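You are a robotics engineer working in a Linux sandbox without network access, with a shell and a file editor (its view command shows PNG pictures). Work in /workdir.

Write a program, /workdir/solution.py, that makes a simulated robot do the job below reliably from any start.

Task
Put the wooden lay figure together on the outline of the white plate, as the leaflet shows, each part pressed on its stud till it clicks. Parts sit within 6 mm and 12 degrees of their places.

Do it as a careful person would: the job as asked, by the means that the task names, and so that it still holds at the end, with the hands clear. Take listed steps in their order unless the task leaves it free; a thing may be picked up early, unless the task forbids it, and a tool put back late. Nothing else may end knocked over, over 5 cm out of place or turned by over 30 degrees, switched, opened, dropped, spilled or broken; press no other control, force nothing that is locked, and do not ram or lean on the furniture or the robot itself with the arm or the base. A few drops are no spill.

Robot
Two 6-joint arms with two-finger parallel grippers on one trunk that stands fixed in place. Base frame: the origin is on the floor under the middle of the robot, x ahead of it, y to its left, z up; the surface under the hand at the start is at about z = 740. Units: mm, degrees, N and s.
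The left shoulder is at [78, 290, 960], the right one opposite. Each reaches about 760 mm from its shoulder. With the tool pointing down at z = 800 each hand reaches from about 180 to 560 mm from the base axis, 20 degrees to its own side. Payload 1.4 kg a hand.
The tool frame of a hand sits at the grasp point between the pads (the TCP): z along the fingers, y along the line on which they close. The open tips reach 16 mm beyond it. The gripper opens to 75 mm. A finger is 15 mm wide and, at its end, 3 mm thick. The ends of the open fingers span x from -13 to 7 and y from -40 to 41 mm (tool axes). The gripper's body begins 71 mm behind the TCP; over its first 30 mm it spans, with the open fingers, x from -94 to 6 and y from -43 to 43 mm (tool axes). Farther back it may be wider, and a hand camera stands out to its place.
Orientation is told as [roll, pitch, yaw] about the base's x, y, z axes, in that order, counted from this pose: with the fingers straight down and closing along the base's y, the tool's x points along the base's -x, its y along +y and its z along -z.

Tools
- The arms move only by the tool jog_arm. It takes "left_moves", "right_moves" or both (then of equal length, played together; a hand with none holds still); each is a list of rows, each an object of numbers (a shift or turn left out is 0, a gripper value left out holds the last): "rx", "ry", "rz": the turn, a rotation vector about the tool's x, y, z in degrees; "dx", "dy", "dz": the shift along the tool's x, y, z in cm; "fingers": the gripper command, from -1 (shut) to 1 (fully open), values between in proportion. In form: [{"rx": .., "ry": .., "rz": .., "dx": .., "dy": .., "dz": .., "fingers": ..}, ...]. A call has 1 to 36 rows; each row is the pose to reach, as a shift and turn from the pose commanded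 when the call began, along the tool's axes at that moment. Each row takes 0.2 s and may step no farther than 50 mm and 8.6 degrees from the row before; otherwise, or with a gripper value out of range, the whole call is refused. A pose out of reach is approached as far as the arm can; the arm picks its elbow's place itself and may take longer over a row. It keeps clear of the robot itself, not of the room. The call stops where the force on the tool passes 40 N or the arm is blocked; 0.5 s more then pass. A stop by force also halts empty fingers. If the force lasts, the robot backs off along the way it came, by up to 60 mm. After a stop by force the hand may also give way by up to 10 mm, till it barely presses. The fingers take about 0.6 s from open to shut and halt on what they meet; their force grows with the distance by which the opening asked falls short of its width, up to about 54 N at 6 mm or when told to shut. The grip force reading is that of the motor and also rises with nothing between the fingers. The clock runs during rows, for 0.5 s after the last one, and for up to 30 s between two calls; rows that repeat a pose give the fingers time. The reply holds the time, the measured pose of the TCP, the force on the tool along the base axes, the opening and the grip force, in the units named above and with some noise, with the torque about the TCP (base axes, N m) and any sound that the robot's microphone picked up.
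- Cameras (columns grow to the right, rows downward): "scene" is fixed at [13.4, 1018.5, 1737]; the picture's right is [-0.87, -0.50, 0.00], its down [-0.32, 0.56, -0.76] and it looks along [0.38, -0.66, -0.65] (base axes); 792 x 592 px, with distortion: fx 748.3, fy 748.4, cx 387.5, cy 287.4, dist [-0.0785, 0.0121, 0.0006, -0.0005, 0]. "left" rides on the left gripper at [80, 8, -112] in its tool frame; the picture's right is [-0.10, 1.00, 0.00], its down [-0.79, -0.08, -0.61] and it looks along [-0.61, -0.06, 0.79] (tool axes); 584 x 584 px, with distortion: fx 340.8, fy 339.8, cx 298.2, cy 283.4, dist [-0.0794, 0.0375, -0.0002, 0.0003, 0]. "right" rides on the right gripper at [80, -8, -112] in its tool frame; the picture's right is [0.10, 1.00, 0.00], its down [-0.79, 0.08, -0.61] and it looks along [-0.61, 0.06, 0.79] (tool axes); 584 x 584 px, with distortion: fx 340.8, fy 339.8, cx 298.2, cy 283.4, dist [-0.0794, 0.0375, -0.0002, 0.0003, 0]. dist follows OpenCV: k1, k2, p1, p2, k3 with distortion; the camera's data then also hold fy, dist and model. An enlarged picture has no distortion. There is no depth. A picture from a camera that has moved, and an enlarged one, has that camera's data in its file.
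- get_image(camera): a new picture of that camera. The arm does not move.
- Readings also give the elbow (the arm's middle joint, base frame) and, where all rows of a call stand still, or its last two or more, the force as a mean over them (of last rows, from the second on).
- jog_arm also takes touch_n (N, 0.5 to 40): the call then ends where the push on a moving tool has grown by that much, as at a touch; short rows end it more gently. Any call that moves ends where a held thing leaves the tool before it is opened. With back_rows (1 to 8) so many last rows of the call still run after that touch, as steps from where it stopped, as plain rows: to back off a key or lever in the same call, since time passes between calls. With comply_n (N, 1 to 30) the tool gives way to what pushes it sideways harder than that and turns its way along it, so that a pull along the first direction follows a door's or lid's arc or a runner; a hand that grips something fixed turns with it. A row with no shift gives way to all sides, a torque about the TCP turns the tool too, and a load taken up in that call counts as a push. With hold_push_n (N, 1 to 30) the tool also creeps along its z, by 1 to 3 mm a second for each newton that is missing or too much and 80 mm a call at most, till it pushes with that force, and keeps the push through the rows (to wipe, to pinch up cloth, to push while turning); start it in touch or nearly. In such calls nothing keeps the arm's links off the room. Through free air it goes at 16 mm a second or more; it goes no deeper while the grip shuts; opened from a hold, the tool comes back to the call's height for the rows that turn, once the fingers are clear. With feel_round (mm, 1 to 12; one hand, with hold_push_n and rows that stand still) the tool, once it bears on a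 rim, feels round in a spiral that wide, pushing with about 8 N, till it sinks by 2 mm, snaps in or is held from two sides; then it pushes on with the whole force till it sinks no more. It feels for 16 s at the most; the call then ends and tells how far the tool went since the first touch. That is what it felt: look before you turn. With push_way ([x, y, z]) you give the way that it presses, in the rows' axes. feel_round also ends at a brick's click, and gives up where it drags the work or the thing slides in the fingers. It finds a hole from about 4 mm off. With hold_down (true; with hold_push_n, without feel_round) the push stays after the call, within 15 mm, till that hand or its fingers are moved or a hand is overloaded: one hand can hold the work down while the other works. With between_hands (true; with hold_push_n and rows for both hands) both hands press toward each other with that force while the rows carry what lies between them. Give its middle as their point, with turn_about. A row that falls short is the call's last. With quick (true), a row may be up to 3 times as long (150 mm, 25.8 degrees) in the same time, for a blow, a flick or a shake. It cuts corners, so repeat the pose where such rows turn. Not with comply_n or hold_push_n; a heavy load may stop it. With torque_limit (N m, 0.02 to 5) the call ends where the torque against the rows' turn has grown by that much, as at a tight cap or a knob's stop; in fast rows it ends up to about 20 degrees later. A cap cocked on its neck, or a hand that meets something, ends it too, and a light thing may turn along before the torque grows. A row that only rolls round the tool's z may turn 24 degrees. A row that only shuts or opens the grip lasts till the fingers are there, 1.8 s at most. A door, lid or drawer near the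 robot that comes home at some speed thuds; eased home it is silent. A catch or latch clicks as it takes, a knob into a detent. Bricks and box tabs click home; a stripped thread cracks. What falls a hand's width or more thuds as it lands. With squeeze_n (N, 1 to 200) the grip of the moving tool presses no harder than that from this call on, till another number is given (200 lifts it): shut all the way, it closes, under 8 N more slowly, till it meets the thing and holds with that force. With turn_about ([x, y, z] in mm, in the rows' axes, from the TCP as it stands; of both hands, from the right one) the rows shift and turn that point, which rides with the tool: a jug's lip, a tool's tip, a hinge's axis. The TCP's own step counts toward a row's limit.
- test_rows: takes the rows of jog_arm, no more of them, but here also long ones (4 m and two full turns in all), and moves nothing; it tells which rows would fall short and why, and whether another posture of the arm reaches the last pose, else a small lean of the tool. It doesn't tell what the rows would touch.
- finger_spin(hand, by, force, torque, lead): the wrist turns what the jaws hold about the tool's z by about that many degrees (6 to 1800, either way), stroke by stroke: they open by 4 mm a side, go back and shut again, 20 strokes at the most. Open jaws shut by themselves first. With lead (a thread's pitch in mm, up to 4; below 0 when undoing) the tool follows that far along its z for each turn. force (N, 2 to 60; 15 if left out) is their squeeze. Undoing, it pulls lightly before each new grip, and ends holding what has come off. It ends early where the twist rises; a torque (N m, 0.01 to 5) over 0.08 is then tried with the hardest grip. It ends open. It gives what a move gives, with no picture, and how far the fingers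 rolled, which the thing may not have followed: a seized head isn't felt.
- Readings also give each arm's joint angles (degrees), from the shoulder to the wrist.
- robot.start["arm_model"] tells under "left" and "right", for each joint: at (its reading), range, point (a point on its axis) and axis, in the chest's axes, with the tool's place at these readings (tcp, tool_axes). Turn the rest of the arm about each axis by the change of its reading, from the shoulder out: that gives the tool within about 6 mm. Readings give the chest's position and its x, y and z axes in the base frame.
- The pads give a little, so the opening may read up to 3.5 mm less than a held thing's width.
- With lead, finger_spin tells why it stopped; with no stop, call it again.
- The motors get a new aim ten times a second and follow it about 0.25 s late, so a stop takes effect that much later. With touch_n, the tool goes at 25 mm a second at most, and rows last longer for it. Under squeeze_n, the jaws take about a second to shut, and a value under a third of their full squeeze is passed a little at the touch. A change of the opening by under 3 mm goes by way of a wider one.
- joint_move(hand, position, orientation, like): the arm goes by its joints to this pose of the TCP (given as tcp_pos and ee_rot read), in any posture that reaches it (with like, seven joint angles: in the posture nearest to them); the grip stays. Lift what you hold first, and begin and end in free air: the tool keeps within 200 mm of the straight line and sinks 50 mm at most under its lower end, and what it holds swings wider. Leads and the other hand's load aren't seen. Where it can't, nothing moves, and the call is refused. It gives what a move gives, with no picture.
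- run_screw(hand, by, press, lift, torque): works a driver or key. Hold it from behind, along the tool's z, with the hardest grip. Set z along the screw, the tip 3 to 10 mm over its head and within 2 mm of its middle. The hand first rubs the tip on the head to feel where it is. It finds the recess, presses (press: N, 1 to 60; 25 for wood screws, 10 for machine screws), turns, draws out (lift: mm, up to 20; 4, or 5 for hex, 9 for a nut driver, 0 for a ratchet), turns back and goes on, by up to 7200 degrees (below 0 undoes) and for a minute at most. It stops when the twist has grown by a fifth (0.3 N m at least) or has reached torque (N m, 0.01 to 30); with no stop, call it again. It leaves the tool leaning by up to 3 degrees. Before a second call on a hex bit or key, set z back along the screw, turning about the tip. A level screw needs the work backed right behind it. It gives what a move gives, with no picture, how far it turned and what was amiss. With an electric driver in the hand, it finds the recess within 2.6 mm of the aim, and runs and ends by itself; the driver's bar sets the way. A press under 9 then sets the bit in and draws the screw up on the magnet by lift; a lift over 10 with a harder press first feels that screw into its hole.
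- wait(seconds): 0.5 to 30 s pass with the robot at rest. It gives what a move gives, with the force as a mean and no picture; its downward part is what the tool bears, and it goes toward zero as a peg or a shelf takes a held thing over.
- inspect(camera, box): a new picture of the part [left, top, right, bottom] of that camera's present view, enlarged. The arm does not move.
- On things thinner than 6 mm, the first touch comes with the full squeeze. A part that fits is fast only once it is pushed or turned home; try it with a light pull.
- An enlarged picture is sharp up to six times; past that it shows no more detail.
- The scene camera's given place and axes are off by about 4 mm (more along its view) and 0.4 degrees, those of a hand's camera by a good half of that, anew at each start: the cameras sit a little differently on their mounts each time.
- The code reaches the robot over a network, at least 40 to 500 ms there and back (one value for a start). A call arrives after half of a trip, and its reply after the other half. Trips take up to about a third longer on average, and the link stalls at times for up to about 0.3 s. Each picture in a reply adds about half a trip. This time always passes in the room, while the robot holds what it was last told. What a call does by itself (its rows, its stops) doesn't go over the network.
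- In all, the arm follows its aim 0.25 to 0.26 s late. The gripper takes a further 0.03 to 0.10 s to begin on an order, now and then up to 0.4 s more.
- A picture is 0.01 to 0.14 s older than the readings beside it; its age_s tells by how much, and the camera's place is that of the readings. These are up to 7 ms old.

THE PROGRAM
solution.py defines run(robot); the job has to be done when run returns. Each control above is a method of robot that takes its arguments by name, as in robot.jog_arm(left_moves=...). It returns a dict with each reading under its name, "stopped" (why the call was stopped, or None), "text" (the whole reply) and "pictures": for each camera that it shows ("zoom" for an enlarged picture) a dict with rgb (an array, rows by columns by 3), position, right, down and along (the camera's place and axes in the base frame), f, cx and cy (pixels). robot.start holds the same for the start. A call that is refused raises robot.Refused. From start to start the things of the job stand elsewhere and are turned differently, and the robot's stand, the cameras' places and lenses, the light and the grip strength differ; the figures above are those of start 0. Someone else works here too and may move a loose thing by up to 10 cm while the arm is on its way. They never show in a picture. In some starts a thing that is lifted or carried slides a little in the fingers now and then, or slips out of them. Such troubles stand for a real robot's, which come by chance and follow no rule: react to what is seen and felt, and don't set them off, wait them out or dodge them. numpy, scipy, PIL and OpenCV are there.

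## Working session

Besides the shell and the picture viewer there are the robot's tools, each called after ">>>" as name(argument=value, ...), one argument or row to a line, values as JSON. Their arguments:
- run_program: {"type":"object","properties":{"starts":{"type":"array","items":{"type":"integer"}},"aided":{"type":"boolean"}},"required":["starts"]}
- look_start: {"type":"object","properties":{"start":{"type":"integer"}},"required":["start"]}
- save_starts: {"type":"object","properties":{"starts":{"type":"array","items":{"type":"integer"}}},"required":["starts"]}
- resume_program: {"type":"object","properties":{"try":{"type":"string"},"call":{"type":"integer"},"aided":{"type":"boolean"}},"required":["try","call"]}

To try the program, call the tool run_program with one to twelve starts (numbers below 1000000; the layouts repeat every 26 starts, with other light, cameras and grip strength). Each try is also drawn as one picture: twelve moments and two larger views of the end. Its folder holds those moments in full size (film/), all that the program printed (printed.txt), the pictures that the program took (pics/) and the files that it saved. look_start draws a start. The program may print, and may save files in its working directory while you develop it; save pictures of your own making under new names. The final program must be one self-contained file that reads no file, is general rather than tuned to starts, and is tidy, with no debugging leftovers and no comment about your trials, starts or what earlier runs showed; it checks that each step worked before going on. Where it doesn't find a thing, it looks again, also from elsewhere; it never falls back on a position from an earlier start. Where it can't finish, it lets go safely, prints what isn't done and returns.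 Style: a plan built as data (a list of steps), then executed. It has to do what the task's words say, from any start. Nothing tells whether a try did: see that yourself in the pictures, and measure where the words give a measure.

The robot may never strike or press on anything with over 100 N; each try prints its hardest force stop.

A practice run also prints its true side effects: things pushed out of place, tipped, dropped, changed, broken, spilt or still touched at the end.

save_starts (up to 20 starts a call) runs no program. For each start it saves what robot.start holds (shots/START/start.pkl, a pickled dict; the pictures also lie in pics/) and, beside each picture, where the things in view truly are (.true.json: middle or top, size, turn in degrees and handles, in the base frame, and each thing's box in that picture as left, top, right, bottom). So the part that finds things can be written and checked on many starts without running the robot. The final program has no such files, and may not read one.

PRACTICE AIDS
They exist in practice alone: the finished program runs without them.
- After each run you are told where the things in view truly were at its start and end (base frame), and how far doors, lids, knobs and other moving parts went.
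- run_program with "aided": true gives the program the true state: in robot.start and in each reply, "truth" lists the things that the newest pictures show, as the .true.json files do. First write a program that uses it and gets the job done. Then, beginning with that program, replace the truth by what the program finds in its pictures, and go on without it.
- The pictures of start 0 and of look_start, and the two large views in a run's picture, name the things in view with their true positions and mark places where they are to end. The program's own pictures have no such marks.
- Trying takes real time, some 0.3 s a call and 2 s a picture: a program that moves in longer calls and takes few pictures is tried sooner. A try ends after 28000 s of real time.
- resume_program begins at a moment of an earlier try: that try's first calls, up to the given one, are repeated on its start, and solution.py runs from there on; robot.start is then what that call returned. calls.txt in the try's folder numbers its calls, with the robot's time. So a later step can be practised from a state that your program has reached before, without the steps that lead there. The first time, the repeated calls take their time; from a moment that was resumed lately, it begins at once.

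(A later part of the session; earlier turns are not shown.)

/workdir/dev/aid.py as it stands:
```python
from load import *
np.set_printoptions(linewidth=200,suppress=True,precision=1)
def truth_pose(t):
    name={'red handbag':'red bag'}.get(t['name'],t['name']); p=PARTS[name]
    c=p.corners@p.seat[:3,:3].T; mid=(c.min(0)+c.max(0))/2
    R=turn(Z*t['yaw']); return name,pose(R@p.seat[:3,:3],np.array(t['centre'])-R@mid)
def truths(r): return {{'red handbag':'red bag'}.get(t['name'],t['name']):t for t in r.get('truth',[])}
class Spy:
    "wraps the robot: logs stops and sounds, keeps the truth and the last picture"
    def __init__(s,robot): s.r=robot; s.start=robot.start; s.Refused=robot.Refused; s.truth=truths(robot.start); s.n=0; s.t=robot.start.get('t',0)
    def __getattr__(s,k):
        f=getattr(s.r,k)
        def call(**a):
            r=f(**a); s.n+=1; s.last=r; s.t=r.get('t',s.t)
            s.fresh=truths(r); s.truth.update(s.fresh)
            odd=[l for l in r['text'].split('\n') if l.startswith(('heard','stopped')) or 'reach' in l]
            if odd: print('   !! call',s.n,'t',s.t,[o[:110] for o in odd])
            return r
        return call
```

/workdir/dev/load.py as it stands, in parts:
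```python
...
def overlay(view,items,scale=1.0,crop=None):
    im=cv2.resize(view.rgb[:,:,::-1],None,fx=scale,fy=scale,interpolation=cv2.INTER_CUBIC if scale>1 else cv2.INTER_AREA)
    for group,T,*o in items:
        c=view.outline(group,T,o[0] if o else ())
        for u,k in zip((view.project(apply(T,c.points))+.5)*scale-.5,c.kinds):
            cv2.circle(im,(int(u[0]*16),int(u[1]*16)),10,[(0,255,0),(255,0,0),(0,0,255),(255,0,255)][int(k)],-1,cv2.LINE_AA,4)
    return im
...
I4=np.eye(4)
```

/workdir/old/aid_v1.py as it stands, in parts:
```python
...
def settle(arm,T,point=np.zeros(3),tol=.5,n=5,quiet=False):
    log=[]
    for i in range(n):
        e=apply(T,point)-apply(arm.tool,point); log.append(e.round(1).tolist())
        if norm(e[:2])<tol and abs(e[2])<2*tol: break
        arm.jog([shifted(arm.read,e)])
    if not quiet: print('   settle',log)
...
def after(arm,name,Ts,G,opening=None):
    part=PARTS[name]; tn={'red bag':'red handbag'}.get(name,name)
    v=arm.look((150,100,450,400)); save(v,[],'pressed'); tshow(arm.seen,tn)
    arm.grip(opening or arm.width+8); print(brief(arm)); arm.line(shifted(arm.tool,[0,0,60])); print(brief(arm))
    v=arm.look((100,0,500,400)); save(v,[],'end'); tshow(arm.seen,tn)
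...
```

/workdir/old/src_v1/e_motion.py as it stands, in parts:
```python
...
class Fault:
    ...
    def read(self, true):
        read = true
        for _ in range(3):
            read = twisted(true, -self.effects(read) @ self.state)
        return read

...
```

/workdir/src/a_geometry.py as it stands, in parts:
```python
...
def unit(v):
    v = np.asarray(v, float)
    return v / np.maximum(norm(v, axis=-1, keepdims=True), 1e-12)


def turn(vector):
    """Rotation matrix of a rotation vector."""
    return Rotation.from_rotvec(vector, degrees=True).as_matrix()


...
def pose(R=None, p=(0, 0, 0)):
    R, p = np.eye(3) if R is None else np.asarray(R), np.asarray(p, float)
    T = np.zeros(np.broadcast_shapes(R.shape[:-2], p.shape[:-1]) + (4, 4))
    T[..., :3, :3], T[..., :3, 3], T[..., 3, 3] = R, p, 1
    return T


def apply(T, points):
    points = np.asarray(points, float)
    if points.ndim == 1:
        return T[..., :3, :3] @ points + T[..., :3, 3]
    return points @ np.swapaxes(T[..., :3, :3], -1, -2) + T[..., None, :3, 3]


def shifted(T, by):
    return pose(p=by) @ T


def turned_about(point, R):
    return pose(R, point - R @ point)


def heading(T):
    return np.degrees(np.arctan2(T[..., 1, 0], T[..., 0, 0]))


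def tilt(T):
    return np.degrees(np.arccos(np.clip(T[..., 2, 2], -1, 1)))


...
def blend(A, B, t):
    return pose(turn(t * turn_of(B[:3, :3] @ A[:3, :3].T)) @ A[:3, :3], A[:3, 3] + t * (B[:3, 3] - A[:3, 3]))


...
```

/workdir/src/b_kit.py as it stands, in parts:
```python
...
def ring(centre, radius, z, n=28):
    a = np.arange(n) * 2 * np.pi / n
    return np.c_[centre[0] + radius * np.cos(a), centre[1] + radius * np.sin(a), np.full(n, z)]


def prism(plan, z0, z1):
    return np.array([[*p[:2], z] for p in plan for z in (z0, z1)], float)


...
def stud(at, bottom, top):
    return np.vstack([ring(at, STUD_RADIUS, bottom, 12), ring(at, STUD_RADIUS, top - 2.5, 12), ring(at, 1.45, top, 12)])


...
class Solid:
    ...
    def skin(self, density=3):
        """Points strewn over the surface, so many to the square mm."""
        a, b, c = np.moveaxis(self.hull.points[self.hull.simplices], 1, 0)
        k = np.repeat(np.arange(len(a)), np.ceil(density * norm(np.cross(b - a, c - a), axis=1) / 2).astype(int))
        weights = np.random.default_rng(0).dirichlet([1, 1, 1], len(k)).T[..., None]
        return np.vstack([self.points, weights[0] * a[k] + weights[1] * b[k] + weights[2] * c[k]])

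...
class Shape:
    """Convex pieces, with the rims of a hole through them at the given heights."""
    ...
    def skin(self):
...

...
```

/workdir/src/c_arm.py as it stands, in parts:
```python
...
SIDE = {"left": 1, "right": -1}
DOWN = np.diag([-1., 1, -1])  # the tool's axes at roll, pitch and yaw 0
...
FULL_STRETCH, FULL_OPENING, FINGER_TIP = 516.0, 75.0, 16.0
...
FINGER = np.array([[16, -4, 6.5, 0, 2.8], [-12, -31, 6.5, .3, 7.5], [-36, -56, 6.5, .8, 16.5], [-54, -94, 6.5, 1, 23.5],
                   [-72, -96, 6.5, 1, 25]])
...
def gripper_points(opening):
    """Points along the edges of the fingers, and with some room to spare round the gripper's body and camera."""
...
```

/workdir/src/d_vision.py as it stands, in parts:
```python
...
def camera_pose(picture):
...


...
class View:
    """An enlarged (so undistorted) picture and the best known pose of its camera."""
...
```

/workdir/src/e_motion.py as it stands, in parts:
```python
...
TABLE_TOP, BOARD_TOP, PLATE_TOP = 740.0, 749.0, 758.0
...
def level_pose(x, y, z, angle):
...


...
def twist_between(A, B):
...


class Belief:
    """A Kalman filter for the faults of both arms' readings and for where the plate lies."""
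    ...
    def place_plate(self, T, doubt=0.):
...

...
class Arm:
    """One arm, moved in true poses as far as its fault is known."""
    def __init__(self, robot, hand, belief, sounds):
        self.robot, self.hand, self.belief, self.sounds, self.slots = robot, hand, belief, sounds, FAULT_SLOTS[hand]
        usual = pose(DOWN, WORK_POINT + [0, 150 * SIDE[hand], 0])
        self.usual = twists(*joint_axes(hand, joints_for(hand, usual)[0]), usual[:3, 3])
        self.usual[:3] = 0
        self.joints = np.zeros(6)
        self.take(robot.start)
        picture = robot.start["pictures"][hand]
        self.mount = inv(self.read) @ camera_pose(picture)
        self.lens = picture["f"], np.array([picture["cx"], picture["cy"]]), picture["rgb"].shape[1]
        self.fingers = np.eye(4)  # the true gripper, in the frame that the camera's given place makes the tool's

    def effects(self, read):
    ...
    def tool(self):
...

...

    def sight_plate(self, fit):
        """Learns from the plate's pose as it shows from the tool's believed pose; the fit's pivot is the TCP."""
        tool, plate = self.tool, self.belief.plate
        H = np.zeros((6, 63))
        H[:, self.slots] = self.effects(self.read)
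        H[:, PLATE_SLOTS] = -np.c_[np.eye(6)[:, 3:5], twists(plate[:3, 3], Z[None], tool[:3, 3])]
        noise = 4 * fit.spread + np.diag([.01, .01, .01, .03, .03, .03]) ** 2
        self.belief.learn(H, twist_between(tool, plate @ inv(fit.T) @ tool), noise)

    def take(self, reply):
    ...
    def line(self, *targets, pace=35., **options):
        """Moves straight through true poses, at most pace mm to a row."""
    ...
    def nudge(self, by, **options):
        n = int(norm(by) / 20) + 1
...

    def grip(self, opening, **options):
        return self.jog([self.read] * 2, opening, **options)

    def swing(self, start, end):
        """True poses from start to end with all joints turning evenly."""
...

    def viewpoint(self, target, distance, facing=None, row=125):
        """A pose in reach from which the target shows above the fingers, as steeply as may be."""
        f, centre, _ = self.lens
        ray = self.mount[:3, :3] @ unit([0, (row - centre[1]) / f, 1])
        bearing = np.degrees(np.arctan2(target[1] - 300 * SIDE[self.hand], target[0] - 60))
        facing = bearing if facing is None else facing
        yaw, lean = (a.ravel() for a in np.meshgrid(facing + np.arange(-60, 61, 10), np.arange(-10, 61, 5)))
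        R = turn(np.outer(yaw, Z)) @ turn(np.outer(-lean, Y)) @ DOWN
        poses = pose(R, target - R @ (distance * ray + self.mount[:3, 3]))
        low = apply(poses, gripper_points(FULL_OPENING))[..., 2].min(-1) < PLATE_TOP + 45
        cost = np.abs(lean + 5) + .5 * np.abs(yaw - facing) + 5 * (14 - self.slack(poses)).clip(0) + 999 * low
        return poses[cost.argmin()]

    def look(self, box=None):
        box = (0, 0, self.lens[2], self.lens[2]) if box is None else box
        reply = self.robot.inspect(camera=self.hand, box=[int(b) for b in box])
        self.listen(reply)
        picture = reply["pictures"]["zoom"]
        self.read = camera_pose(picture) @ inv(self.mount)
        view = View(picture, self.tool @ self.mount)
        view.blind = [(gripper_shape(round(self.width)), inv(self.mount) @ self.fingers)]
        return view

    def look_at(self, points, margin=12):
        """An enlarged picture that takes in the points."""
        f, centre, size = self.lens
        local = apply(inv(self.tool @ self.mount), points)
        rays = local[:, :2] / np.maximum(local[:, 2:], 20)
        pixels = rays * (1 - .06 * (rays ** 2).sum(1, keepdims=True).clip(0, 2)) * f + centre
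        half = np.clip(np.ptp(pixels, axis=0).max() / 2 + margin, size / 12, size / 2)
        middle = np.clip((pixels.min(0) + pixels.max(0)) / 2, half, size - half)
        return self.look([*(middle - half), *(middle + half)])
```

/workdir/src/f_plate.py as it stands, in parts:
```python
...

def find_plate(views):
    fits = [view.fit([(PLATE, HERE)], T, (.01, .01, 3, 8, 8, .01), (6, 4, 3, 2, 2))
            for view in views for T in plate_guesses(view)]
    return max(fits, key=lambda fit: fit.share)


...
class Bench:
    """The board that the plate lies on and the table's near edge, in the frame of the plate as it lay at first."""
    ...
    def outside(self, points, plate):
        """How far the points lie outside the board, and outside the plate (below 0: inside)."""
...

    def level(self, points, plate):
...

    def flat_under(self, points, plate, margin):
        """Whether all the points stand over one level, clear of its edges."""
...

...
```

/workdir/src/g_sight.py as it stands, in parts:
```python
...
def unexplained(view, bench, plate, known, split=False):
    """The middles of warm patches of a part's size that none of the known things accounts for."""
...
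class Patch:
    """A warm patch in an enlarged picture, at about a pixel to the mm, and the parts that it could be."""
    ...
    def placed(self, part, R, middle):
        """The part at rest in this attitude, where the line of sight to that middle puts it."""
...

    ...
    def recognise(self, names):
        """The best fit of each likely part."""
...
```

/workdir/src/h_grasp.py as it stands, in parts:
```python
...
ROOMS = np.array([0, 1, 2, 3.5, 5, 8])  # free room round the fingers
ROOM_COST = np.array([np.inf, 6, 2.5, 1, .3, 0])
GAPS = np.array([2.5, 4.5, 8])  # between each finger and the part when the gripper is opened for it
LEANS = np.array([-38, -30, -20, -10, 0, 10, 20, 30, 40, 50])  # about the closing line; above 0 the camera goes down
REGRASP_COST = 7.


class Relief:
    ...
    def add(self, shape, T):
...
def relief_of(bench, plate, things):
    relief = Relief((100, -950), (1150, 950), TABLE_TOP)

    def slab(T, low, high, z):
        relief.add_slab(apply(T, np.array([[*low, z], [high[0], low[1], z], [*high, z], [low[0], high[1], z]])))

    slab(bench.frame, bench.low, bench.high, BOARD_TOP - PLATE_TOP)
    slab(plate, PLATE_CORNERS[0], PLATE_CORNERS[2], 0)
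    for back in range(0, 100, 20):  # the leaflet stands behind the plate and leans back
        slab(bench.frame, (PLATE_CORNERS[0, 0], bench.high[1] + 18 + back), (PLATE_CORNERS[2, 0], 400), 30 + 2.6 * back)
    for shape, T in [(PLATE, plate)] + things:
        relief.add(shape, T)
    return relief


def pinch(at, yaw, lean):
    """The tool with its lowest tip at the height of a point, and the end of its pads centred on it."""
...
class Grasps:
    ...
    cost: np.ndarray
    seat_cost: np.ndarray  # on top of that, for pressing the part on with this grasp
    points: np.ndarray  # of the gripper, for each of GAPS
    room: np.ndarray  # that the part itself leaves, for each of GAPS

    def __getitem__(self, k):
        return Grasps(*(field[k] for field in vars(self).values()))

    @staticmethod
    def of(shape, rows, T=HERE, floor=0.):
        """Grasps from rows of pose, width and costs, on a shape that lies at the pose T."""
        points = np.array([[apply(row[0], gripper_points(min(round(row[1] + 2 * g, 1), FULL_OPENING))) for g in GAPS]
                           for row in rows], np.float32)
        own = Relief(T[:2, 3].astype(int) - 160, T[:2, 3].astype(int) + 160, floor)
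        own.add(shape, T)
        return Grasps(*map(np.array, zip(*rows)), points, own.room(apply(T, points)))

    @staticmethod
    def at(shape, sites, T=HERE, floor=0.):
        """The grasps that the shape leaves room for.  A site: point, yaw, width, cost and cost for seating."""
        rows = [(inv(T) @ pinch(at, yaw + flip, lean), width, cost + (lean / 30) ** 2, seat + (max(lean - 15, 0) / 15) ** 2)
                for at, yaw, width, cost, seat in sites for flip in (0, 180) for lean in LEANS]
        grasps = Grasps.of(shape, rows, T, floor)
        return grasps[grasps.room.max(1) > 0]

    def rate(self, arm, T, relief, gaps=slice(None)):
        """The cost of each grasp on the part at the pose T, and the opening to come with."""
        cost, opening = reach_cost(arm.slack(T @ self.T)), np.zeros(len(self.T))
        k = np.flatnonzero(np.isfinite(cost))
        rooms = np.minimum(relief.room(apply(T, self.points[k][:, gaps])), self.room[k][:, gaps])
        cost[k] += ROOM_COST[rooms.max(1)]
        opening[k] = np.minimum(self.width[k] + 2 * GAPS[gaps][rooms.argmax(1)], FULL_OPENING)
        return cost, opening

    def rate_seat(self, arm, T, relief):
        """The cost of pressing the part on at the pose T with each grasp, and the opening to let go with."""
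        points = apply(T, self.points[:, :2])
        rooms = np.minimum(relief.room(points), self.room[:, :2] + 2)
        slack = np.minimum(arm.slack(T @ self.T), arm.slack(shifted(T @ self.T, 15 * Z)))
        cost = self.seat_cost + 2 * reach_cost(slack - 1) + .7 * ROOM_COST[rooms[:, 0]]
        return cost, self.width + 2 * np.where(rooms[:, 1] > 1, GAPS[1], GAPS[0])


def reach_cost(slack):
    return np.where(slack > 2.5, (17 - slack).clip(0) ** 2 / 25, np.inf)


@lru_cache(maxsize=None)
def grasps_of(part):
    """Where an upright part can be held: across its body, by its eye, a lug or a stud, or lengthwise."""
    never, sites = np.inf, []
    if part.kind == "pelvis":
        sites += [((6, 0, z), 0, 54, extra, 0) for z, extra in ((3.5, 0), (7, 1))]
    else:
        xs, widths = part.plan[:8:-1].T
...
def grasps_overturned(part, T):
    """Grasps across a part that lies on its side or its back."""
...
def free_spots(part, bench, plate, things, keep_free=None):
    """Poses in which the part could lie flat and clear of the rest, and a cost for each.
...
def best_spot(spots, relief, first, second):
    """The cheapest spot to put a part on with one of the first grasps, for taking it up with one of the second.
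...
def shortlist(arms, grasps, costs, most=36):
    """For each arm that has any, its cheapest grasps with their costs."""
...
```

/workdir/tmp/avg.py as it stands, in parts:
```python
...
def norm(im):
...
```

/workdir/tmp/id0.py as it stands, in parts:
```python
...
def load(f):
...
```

View /workdir/tmp/p0.png

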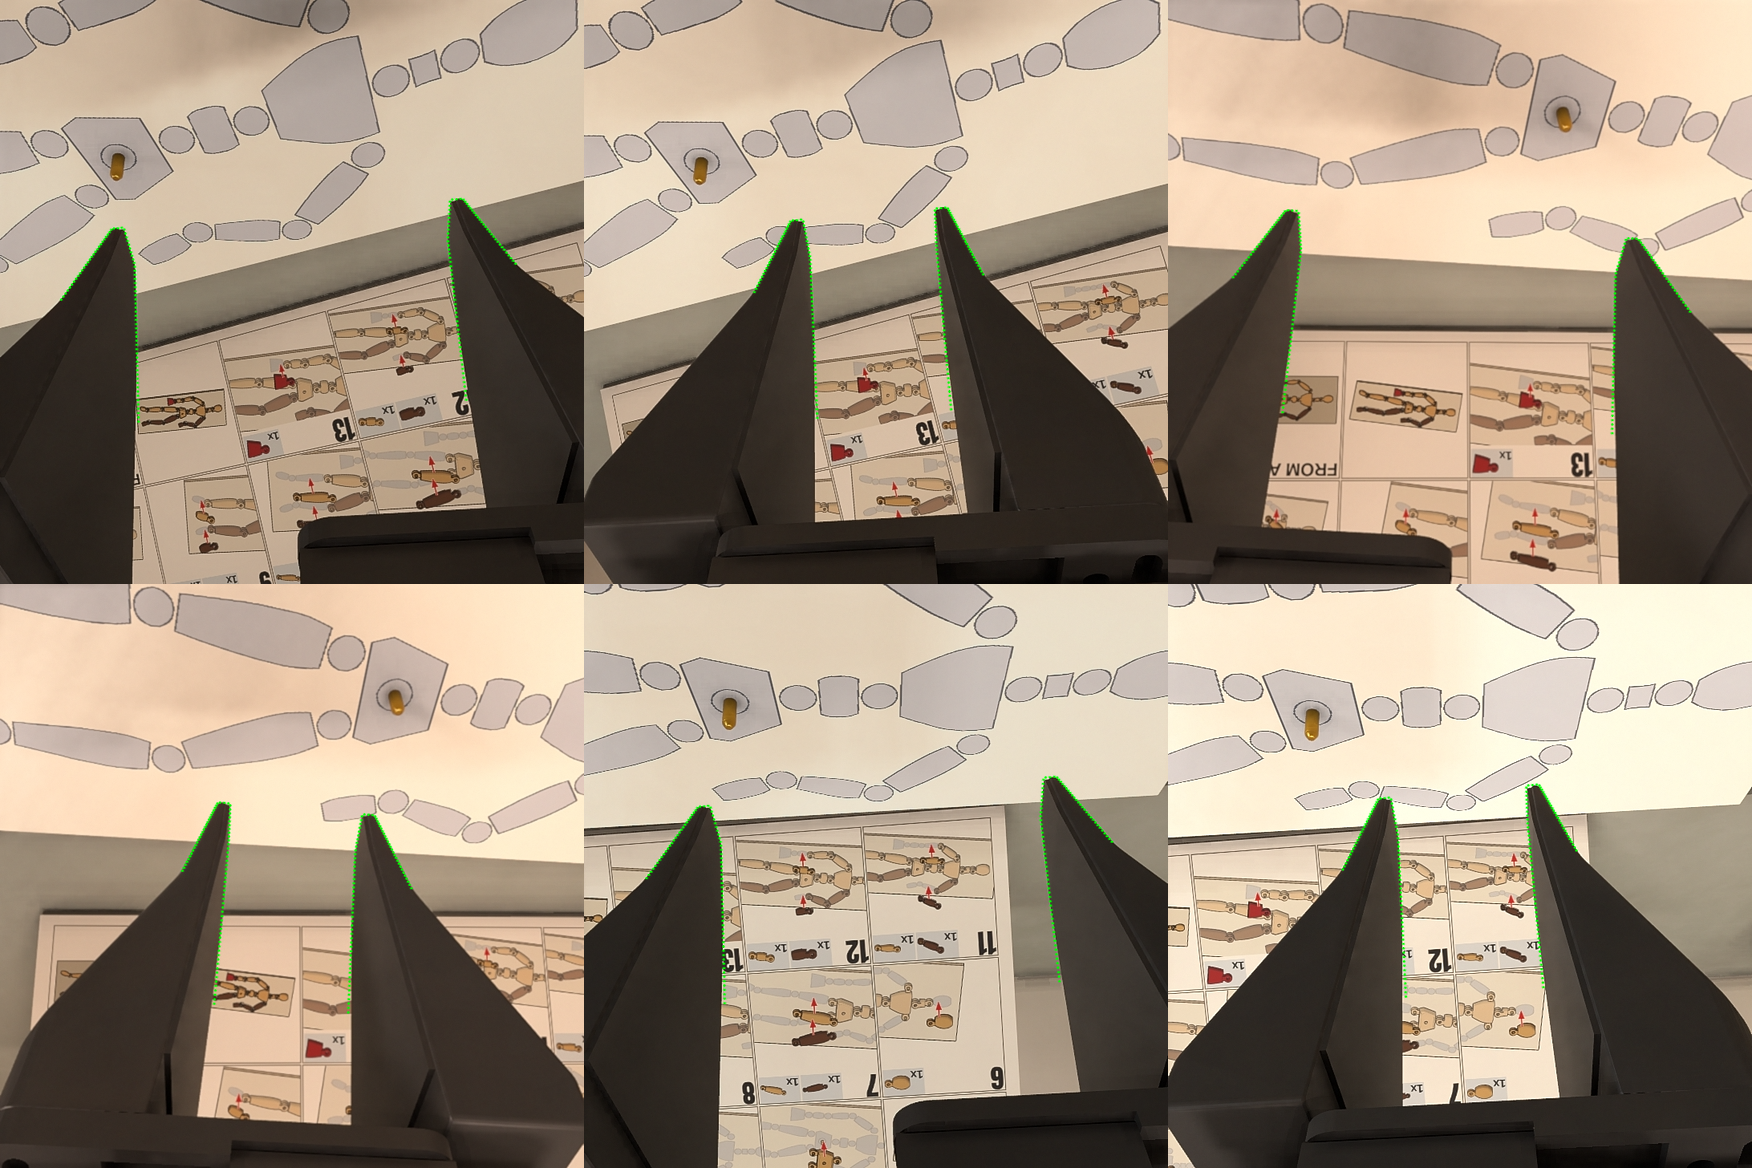

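```bash
cd /workdir; python - <<'E'
s=open('/workdir/src/e_motion.py').read()
s=s.replace('''        self.mount = inv(self.read) @ camera_pose(picture)
''','''        self.mount = self.camera = inv(self.read) @ camera_pose(picture)  # as it is given, and as it is found
''')
s=s.replace('''        self.fingers = np.eye(4)  # the true gripper, in the frame that the camera's given place makes the tool's
''','')
s=s.replace("ray = self.mount[:3, :3] @","ray = self.camera[:3, :3] @").replace("distance * ray + self.mount[:3, 3]","distance * ray + self.camera[:3, 3]")
s=s.replace('''        view = View(picture, self.tool @ self.mount)
        view.blind = [(gripper_shape(round(self.width)), inv(self.mount) @ self.fingers)]''','''        view = View(picture, self.tool @ self.camera)
        view.blind = [(gripper_shape(round(self.width)), inv(self.camera))]''')
s=s.replace("local = apply(inv(self.tool @ self.mount), points)","local = apply(inv(self.tool @ self.camera), points)")
s=s.replace("noise = 4 * fit.spread","noise = 9 * fit.spread")
s=s.replace('''    def grip(self''','''    def settle(self, target, within, point=(0, 0, 0), tries=4):
        """Creeps up on a pose till a point of the tool is close enough to its place there."""
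        for _ in range(tries):
            miss = apply(target, point) - apply(self.tool, point)
            if norm(miss[:2]) < within and abs(miss[2]) < max(1.5 * within, 1.2):
                break
            self.nudge(miss * (.65 if norm(miss) < 4 else .85))

    def grip(self''')
s+='''
    def find_fingers(self):
        """Corrects the camera's place on the gripper by where the fingertips show."""
        size, tips = self.lens[2], finger_tips(self.width)
        view = self.look(np.array([.24, .22, .78, .76]) * size)
        view.T, view.blind = self.mount, []
        starts = [pose(p=depth * unit(FINGER_TIP * Z - self.mount[:3, 3])) for depth in (0, -4, 4)]
        fits = [view.fit([(tips, HERE)], T, (.2, .2, .2, 3, 3, 3), (20, 16, 12, 8, 6, 4, 3, 2, 2), prior=HERE) for T in starts]
        fit = max(fits, key=lambda f: f.share)
        if fit.share > .65:
            self.camera = inv(fit.T) @ self.mount
        return fit.share > .65
'''
open('/workdir/src/e_motion.py','w').write(s)
s=open('/workdir/src/c_arm.py').read()
a=s.index("@lru_cache(maxsize=None)\ndef gripper_shape"); b=s.index("@lru_cache(maxsize=None)\ndef gripper_points")
s=s[:a]+'''def finger_piece(opening, side, sections):
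    return np.array([[x, side * (opening / 2 + y), z] for z, x0, x1, y0, y1 in sections for x in (x0, x1) for y in (y0, y1)])


@lru_cache(maxsize=None)
def gripper_shape(opening):
    fingers = [finger_piece(opening, side, sections) for side in (-1, 1) for sections in (FINGER[:2], FINGER[1:])]
    return Shape([prism([(-96, -46), (-96, 46), (8, -46), (8, 46)], -101, -66)] + fingers)


def finger_tips(opening):
    """The ends of the fingers, with only their outline against the background to go by."""
    tips = Shape([finger_piece(opening, side, FINGER[:2]) for side in (-1, 1)])
    free = tips.edge[:, 2] > FINGER[1, 0] + .5
    tips.edge, tips.owner, tips.sharp = tips.edge[free], tips.owner[free], np.zeros(free.sum(), bool)
    return tips


'''+s[b:]
open('/workdir/src/c_arm.py','w').write(s)
s=open('/workdir/src/h_grasp.py').read()
s=s.replace('''    for shape, T in [(PLATE, plate)] + things:
        relief.add(shape, T)
    return relief''','''    for shape, T in things:
        relief.add(shape, T)
    return relief''')
a=s.index("    def rate_seat("); b=s.index("def reach_cost")
s=s[:a]+'''    def rate_seat(self, arm, T, relief):
        """The cost of pressing the part on at the pose T with each grasp, the roll to do it at, and the opening to let go with."""
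        costs, openings = [], []
        for roll in SEAT_ROLLS:
            rolled = T @ seat_roll(roll)
            slack = np.minimum(arm.slack(rolled @ self.T), arm.slack(shifted(rolled @ self.T, 15 * Z)))
            cost, rooms = self.seat_cost + 2 * reach_cost(slack - 1) + (roll / 3.5) ** 2, np.zeros((len(slack), 2), int)
            k = np.flatnonzero(np.isfinite(cost))
            rooms[k] = relief.room(apply(rolled, self.points[k, :2]))
            costs.append(cost + .7 * ROOM_COST[rooms[:, 0]])
            openings.append(self.width + 2 * np.where(rooms[:, 1] > 1, GAPS[1], GAPS[0]))
        best = np.argmin(costs, axis=0)
        return np.min(costs, axis=0), SEAT_ROLLS[best], np.array(openings)[best, np.arange(len(best))]


def seat_roll(roll):
    return turned_about(EYE_BOTTOM * Z, turn(roll * X))


'''+s[b:]
s=s.replace("REGRASP_COST = 7.\n","SEAT_ROLLS = np.array([0, -4, 4, -7, 7])  # an eye still slips over its stud when rolled this much, which adds reach\nREGRASP_COST = 7.\n")
s=s.replace("def rate(self, arm, T, relief, gaps=slice(None)):","def rate(self, arm, T, relief):").replace("self.points[k][:, gaps]","self.points[k]").replace("self.room[k][:, gaps]","self.room[k]").replace("GAPS[gaps][rooms","GAPS[rooms")
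s=s.replace('''    @staticmethod
    def at(shape''','''    @staticmethod
    def held(part, T, width, seat_cost):
        """A grasp as it has turned out, and the same with the part let go a little short of its place."""
        grasps = Grasps.of(part, [(shifted(T, short * Z), width, short, seat_cost) for short in (0, 1.5, 3)])
        grasps.room[:] = [2, 3, 3]
        return grasps

    @staticmethod
    def at(shape''')
open('/workdir/src/h_grasp.py','w').write(s)
E
cat > src/i_world.py <<'E'


# ------------------------------------------------------------------------------- keeping track of the things

CARRY_HEIGHT = PLATE_TOP + 40  # of the lowest point of the gripper and its load
FLAT, ASLANT, IN_HAND = (1, 1, 8, 5, 5, 2), (10, 10, 10, 5, 5, 3), (5, 5, 5, 3, 3, 3)  # how freely a fit may move a part


class Setback(Exception):
    """A move didn't come off; a fresh look may mend it."""


class World:
    """The arms, and what is known of the plate and the parts."""

    def __init__(self, robot):
        self.robot, self.belief, self.sounds = robot, Belief(), []
        self.arms = [Arm(robot, hand, self.belief, self.sounds) for hand in SIDE]
        self.bench = self.busy = None
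        self.loose = {}  # poses of the loose parts
        self.placed = {}  # poses of the parts of the figure, in the plate's frame
        self.load = None  # the part in the busy hand, and the tool's pose in its frame

    @property
    def plate(self):
        return self.belief.plate

    def things(self, but=None):
        poses = {name: self.plate @ T for name, T in self.placed.items()} | self.loose
        return [(PARTS[name], T) for name, T in poses.items() if name != but]

    def relief(self, but=None):
        return relief_of(self.bench, self.plate, [(PLATE, self.plate)] + self.things(but))

    def arm_near(self, point):
        return self.arms[int(point[1] < 0)]

    def travel(self, arm, goal, opening=None):
        """Goes up, across and down to the goal, with the other arm out of the way."""
        if self.busy not in (None, arm):
            self.park(self.busy)
        self.busy = arm
        points = gripper_points(FULL_OPENING)
        if self.load:
            points = np.vstack([points, apply(inv(self.load[1]), self.load[0].corners[::10])])

        def raised(T):
            return shifted(T, Z * max(0., CARRY_HEIGHT - apply(T, points)[:, 2].min()))

        start, end = raised(arm.tool), raised(goal)
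        across = arm.swing(start, end)
        bulge = np.sin(np.linspace(0, np.pi, len(across) + 1)[1:])
        relief = relief_of(self.bench, self.plate, []) if self.bench else None
        for back in range(0, 200, 30):
            path = [raised(shifted(T, -back * share * X)) for T, share in zip(across, bulge)]
            if relief is None or len(path) < 2 or relief.room(apply(np.array(path[:-1]), points)).min() == len(ROOMS) - 1:
                break
        rise = [start, start] if gap(start, arm.tool)[0] > 3 else []
        if rise and opening is not None and opening > arm.width + 1:
            arm.line(start)
            rise = []
        fall = [end, goal] if gap(end, goal)[0] > 3 else []
        if not arm.line(*rise, *path, *fall, pace=46, opening=opening):
            raise Setback(f"the {arm.hand} arm was stopped on its way")

    def park(self, arm):
        self.busy = arm
        self.travel(arm, pose(DOWN, [250, 450 * SIDE[arm.hand], 960]))
        self.busy = None

    def sight_plate(self, arm, view, reach, doubt=0.):
        """Learns from where plate and figure show in the view, up to reach mm from where they should."""
        plate = self.plate
        group = [(PLATE, HERE)] + [(PARTS[name], T) for name, T in self.placed.items()]
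        options = dict(pivot=apply(inv(plate), arm.tool[:3, 3]), others=[(PARTS[n], T) for n, T in self.loose.items()])
        sigma, pixels = (4, 4, 4, 12, 12, 12), reach * view.f / max(view.T[2, 3] - PLATE_TOP, 80)
        fit = view.fit(group, plate, sigma, (12, 8, 6, 4, 3, 2), **options) if reach <= 6 else None
        if fit is None or fit.share < .68:
            fit = max(fit, view.search(group, plate, sigma, min(max(pixels, 24), 130), **options),
                      key=lambda f: f.share if f else -1)
        if fit.share < .55 or fit.seen < 120:
            return False
        if doubt:
            self.belief.place_plate(plate, doubt)
        arm.sight_plate(fit)
        view.T = arm.tool @ arm.camera
        return True

    def facing(self):
        """The yaw at which a hand's picture shows the plate's long side level."""
        return (heading(self.plate) + 180) % 180 - 90

    def view_from_above(self, point, distance, arm=None, row=125):
        arm = arm or self.arm_near(point)
        self.travel(arm, arm.viewpoint(point, distance, self.facing(), row), None if self.load else FULL_OPENING)
        return arm

    def find_plate(self):
        def scene():
            height, width = self.robot.start["pictures"]["scene"]["rgb"].shape[:2]
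            return View(self.robot.inspect(camera="scene", box=[0, 0, width, height])["pictures"]["zoom"])

        views = [scene()]
        for arm in self.arms:
            self.park(arm)
        fit = fit_plate(views + [scene()], (.01, .01, 3, 8, 8, .01))
        self.belief.place_plate(fit.T)
        for arm in self.arms:
            if fit.share < .4:
                self.travel(arm, arm.viewpoint(np.array([560, 60 * SIDE[arm.hand], PLATE_TOP]), 430, 0, 170))
                fit = fit_plate([arm.look()], (5, 5, 5, 20, 20, 20))
                self.belief.place_plate(fit.T, 25)
        if fit.share < .4:
            raise Setback("the plate is not to be seen")

    def calibrate(self, arm):
        """Looks at the plate from a few places to learn how the arm's readings are off."""
        side, found, sightings = SIDE[arm.hand] * Y, False, 0
        for offset, distance, yaw in ((60, 300, 0), (130, 220, -30), (0, 230, -10), (90, 380, 10)):
            target = self.plate[:3, 3] + offset * side - 30 * X
            self.travel(arm, arm.viewpoint(target, distance, self.facing() + yaw * SIDE[arm.hand], 190), FULL_OPENING)
            found = found or arm.find_fingers()
            sightings += self.sight_plate(arm, arm.look(np.array([.1, 0, .9, .8]) * arm.lens[2]), 10 if sightings else 55)
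            if found and sightings >= 2:
                return
        if sightings < 2:
            raise Setback(f"the {arm.hand} hand doesn't see the plate")

    def lookouts(self):
        """Arms and points to look at that cover the table round the plate."""
        middle = self.bench.frame[:3, 3] if self.bench else self.plate[:3, 3]
        return [(arm, middle + [ahead, aside * SIDE[arm.hand], -9]) for arm in self.arms
                for ahead, aside in ((-190, 60), (-190, 340), (30, 340))]

    def overview(self, arm, point, distance=430):
        self.view_from_above(point, distance, arm)
        self.sight_plate(arm, arm.look_at(apply(self.plate, np.c_[PLATE_CORNERS, np.zeros(4)]), 0), 6)
        return arm.look()

    def survey(self):
        """Finds the board and all the loose parts."""
        views = [self.overview(arm, point) for arm, point in self.lookouts()]
        self.bench = self.bench or Bench(views, self.plate)
        self.loose = {}
        names = [name for name in PARTS if name not in self.placed]
        spots = [spot for view in views for spot in self.spots_in(view)]
        records, done = [], []
        for spot in sorted(spots, key=lambda s: (self.remote(s), s[1])):
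            if len(self.loose) == len(names):
                break
            if any(norm(spot - other) < 14 for other in done) or any(
                    norm(apply(T, part.corners)[:, :2] - spot[:2], axis=1).min() < 13 for part, T in self.things()):
                continue
            done.append(spot)
            records.append(self.study(spot, names))
            scores = np.array([[record[n].score if n in record else 0 for n in names] for record in records])
            self.loose = {names[j]: records[i][names[j]].T for i, j in zip(*linear_sum_assignment(scores, maximize=True))
                          if scores[i, j] > .6 and records[i][names[j]].share > .45}

    def remote(self, point):
        return self.bench.outside(point, self.plate)[0] > 65 and apply(inv(self.bench.frame), point)[1] > self.bench.high[1] + 65

    def spots_in(self, view, split=False):
        return unexplained(view, self.bench, self.plate, self.things(), split)

    def study(self, spot, names):
        """Looks closely at a spot and tells how well each of the named parts fits what lies there."""
        arm = self.busy
        if arm:
            f, centre, size = arm.lens
            camera = arm.tool @ arm.camera
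            local, ray = apply(inv(camera), spot), spot - camera[:3, 3]
            column, row = (local[:2] / local[2] * f + centre) / size
            room = 50 * f / local[2] / size
        if not arm or not (room < column < 1 - room and room < row < .43 - room / 2 and unit(ray)[2] < -.72 and norm(ray) < 500):
            arm = self.view_from_above(spot + [0, 70, 0], 370)
        view = arm.look_at(spot + ring((0, 0), 62, 0, 8), 0)
        return Patch(view, spot, self.bench, self.plate, self.things()).recognise(names)

    def search(self, name, near):
        """Looks for a part that isn't where it was: near a point first, then everywhere."""
        self.loose.pop(name, None)
        lookouts = [(None, near, 330), (None, near - 60 * X, 450)] + [(*lookout, 430) for lookout in self.lookouts()]
        for split in (False, True):
            tried = []
            for arm, point, distance in lookouts:
                view = self.overview(arm or self.arm_near(point), point, distance)
                spots = [s for s in self.spots_in(view, split) if not self.remote(s) or norm(s - near) < 110]
                for spot in sorted(spots, key=lambda s: norm(s - near)):
                    if sum(norm(spot - other) < 18 for other in tried) < 2:
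                        tried.append(spot)
                        self.identify(spot)
                        if name in self.loose:
                            return
            if not split:
                self.survey()
                if name in self.loose:
                    return
        raise Setback(f"the {name} is not to be found")

    def identify(self, spot):
        """Takes note of the loose part at a spot, be it one that is missing or one that was moved there."""
        fits = self.study(spot, [name for name in PARTS if name not in self.placed])
        name = max(fits, key=lambda n: fits[n].score + .08 * (n not in self.loose), default=None)
        if name and fits[name].score > (.72 if name in self.loose else .6) and fits[name].share > .45:
            self.loose[name] = fits[name].T

    def refit(self, view, name, T, reach):
        """The pose of a part that should lie within reach mm of T, or None."""
        part = PARTS[name]
        flat = tilt(T) < 4 and self.bench.flat_under(apply(T, part.corners), self.plate, 1)
        if flat:
            T = level_pose(*T[:2, 3], self.bench.level(T[:3, 3], self.plate), heading(T))
        pixels = reach * view.f / norm(T[:3, 3] - view.T[:3, 3])
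        fit = view.search([(part, HERE)], T, FLAT if flat else ASLANT, min(pixels, 90), .62, others=self.things(name))
        return fit.T if fit.share > .48 and fit.seen > 40 else None

    def refit_load(self, arm, view, reach=3):
        """Measures how the part sits in the hand, and keeps it from being taken for something behind it."""
        part, grasp = self.load
        T = view.T @ inv(arm.camera) @ inv(grasp)
        fit = view.fit([(part, HERE)], T, IN_HAND, (12, 8, 6, 4, 3, 2, 2), pivot=grasp[:3, 3]) if reach <= 3 else None
        if fit is None or fit.share < .62:
            other = view.search([(part, HERE)], T, np.multiply(IN_HAND, 2), 60, .62, pivot=grasp[:3, 3])
            fit = other if fit is None or other.share > fit.share + .03 else fit
        if fit.share > .45:
            self.load = part, inv(fit.T) @ view.T @ inv(arm.camera)
        view.blind.append((part, inv(self.load[1] @ arm.camera)))
        return fit.share > .45
E
sed -i 's/^def find_plate(views):/def fit_plate(views, sigma):/; s/view.fit(\[(PLATE, HERE)\], T, (.01, .01, 3, 8, 8, .01), (6, 4, 3, 2, 2))/view.fit([(PLATE, HERE)], T, sigma, (8, 6, 4, 3, 2, 2))/' src/f_plate.py
cat > src/j_job.py <<'E'


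# ---------------------------------------------------------------------------------------------------- the job

WORK_DISTANCE, LONGEST_PULL = 462., 180.  # where the plate's stud is best for the arms; what still leaves it well on the board


class Job(World):
    def __init__(self, robot):
        super().__init__(robot)
        self.misses = []  # names and tool poses, in the part's frame, of grasps that came to nothing
        self.unheard = 0  # joints that stayed silent however they were pressed

    # ------------------------------------------------------------------------------------------------ planning

    def seat_of(self, name):
        """The part's place in the plate's frame: its eye on the stud as that stands, its far end on the outline."""
        part = PARTS[name]
        if part.parent not in self.placed:
            return part.seat
        eye = apply(self.placed[part.parent] @ inv(PARTS[part.parent].seat), part.seat[:3, 3])
        way = apply(part.seat, part.length * X) - eye
        return level_pose(*eye[:2], 0, np.degrees(np.arctan2(way[1], way[0])))

    def seat_costs(self, name, grasps, later=None):
        """For each arm, the cost of seating the part with each grasp; later is the plate's pose by then."""
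        plate, relief = self.plate, None
        if later is not None:
            before = list(PARTS.values())[:list(PARTS).index(name)]
            plate, relief = later, relief_of(self.bench, later, [(part, later @ part.seat) for part in before])
        relief = relief or self.relief(name)
        return [grasps.rate_seat(arm, plate @ self.seat_of(name), relief)[0] for arm in self.arms]

    def put_down_plan(self, name, first, later=None):
        """The best spot to put a part on with one of the first grasps, with a view to seating it from there."""
        part, relief = PARTS[name], self.relief(name)
        grasps = grasps_of(part)
        second = shortlist(self.arms, grasps, [grasps.cost + c for c in self.seat_costs(name, grasps, later)])
        spots = free_spots(part, self.bench, self.plate, self.things(name), later)
        plan = best_spot(spots, relief, first, second)
        if plan[1] is None:
            cost, *rest = best_spot((spots[0], spots[1] + np.abs(spots[0][:, 1, 3]) / 40), relief, first, None)
            plan = cost + 100, *rest
        return plan

    def pick_plan(self, name, later=None):
        """The arm, the grasp and the opening to take a part up with, and the cost up to which to seat it at once."""
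        part, T, relief = PARTS[name], self.loose[name], self.relief(name)
        grasps = grasps_of(part) if tilt(T) < OVERTURNED else grasps_overturned(part, T)
        rated = [grasps.rate(arm, T, relief) for arm in self.arms]
        shy = sum(5 * (np.abs(grasps.T - G)[:, :3].max(1) < [.4, .4, .4, 6]).all(1) for n, G in self.misses if n == name)
        costs = [grasps.cost + shy + cost for cost, _ in rated]
        if not np.isfinite(costs).any():
            raise Setback(f"there is no way to grasp the {name}")
        direct = np.add(costs, self.seat_costs(name, grasps) if later is None and tilt(T) < OVERTURNED else np.inf)
        if tilt(T) >= OVERTURNED:
            direct = np.array(costs)
        a, k = np.unravel_index(direct.argmin(), direct.shape)
        if direct[a, k] > REGRASP_COST + 4 and tilt(T) < OVERTURNED:
            first = shortlist(self.arms, grasps, costs)
            cost, spot, chosen = self.put_down_plan(name, first, later)
            if cost + REGRASP_COST < direct[a, k]:
                arm, i, _ = chosen
                a = self.arms.index(arm)
                k = np.argsort(costs[a])[i]
                return arm, grasps[k], rated[a][1][k], 6.
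            if not np.isfinite(direct[a, k]):
                raise Setback(f"there is nowhere to put the {name}")
        return self.arms[a], grasps[k], rated[a][1][k], np.inf

    # ------------------------------------------------------------------------------------------------ handling

    def pick(self, name, later=None):
        """Takes a part up and measures how it sits in the hand."""
        part = PARTS[name]
        for _ in range(5):
            if name not in self.loose:
                self.search(name, self.plate[:3, 3])
            arm, grasp, opening, limit = self.pick_plan(name, later)
            T = self.loose[name]
            up = T[:3, 2] if tilt(T) < OVERTURNED else Z
            self.travel(arm, shifted(T @ grasp.T, 36 * up), opening)
            seen = self.refit(arm.look_at(apply(T, part.corners), 30), name, T, 10)
            if seen is None:
                self.misses.append((name, grasp.T))
                self.search(name, apply(T, part.middle))
                continue
            self.loose[name] = seen
            if gap(seen @ grasp.T, T @ grasp.T)[0] < 7 and gap(seen, T)[1] < 8:
                break
        else:
            raise Setback(f"the {name} doesn't show clearly")
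        target = seen @ grasp.T
        arm.line(shifted(target, 21 * up), pace=10)
        arm.settle(shifted(target, 20 * up), np.clip((opening - grasp.width) / 8, .7, 1.6), FINGER_TIP * Z)
        if arm.line(target, pace=7):
            arm.settle(target, 1.2, FINGER_TIP * Z, 2)
        short = (arm.tool[:3, 3] - target[:3, 3]) @ up
        if short < 3.5:
            arm.grip(0)
        if short >= 3.5 or not max(grasp.width - 7, 1.5) < arm.width < grasp.width + 5:
            self.misses.append((name, grasp.T))
            arm.grip(opening)
            arm.line(shifted(arm.tool, 35 * up))
            raise Setback(f"the grasp on the {name} missed")
        self.load = part, inv(self.loose.pop(name)) @ arm.tool
        self.held_width = arm.width
        arm.line(shifted(arm.tool, 32 * Z), pace=12)
        self.check_load(arm)
        if not self.refit_load(arm, arm.look_at(apply(arm.tool @ inv(self.load[1]), part.corners), 30), 8):
            self.misses.append((name, grasp.T))
            arm.line(shifted(target, 2 * Z), pace=12)
            self.let_go(arm, opening, seen)
            raise Setback(f"the {name} doesn't show in the hand")
        return arm, grasp, limit

    def check_load(self, arm):
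        if arm.width < max(self.held_width - 6, 1.5):
            part, grasp = self.load
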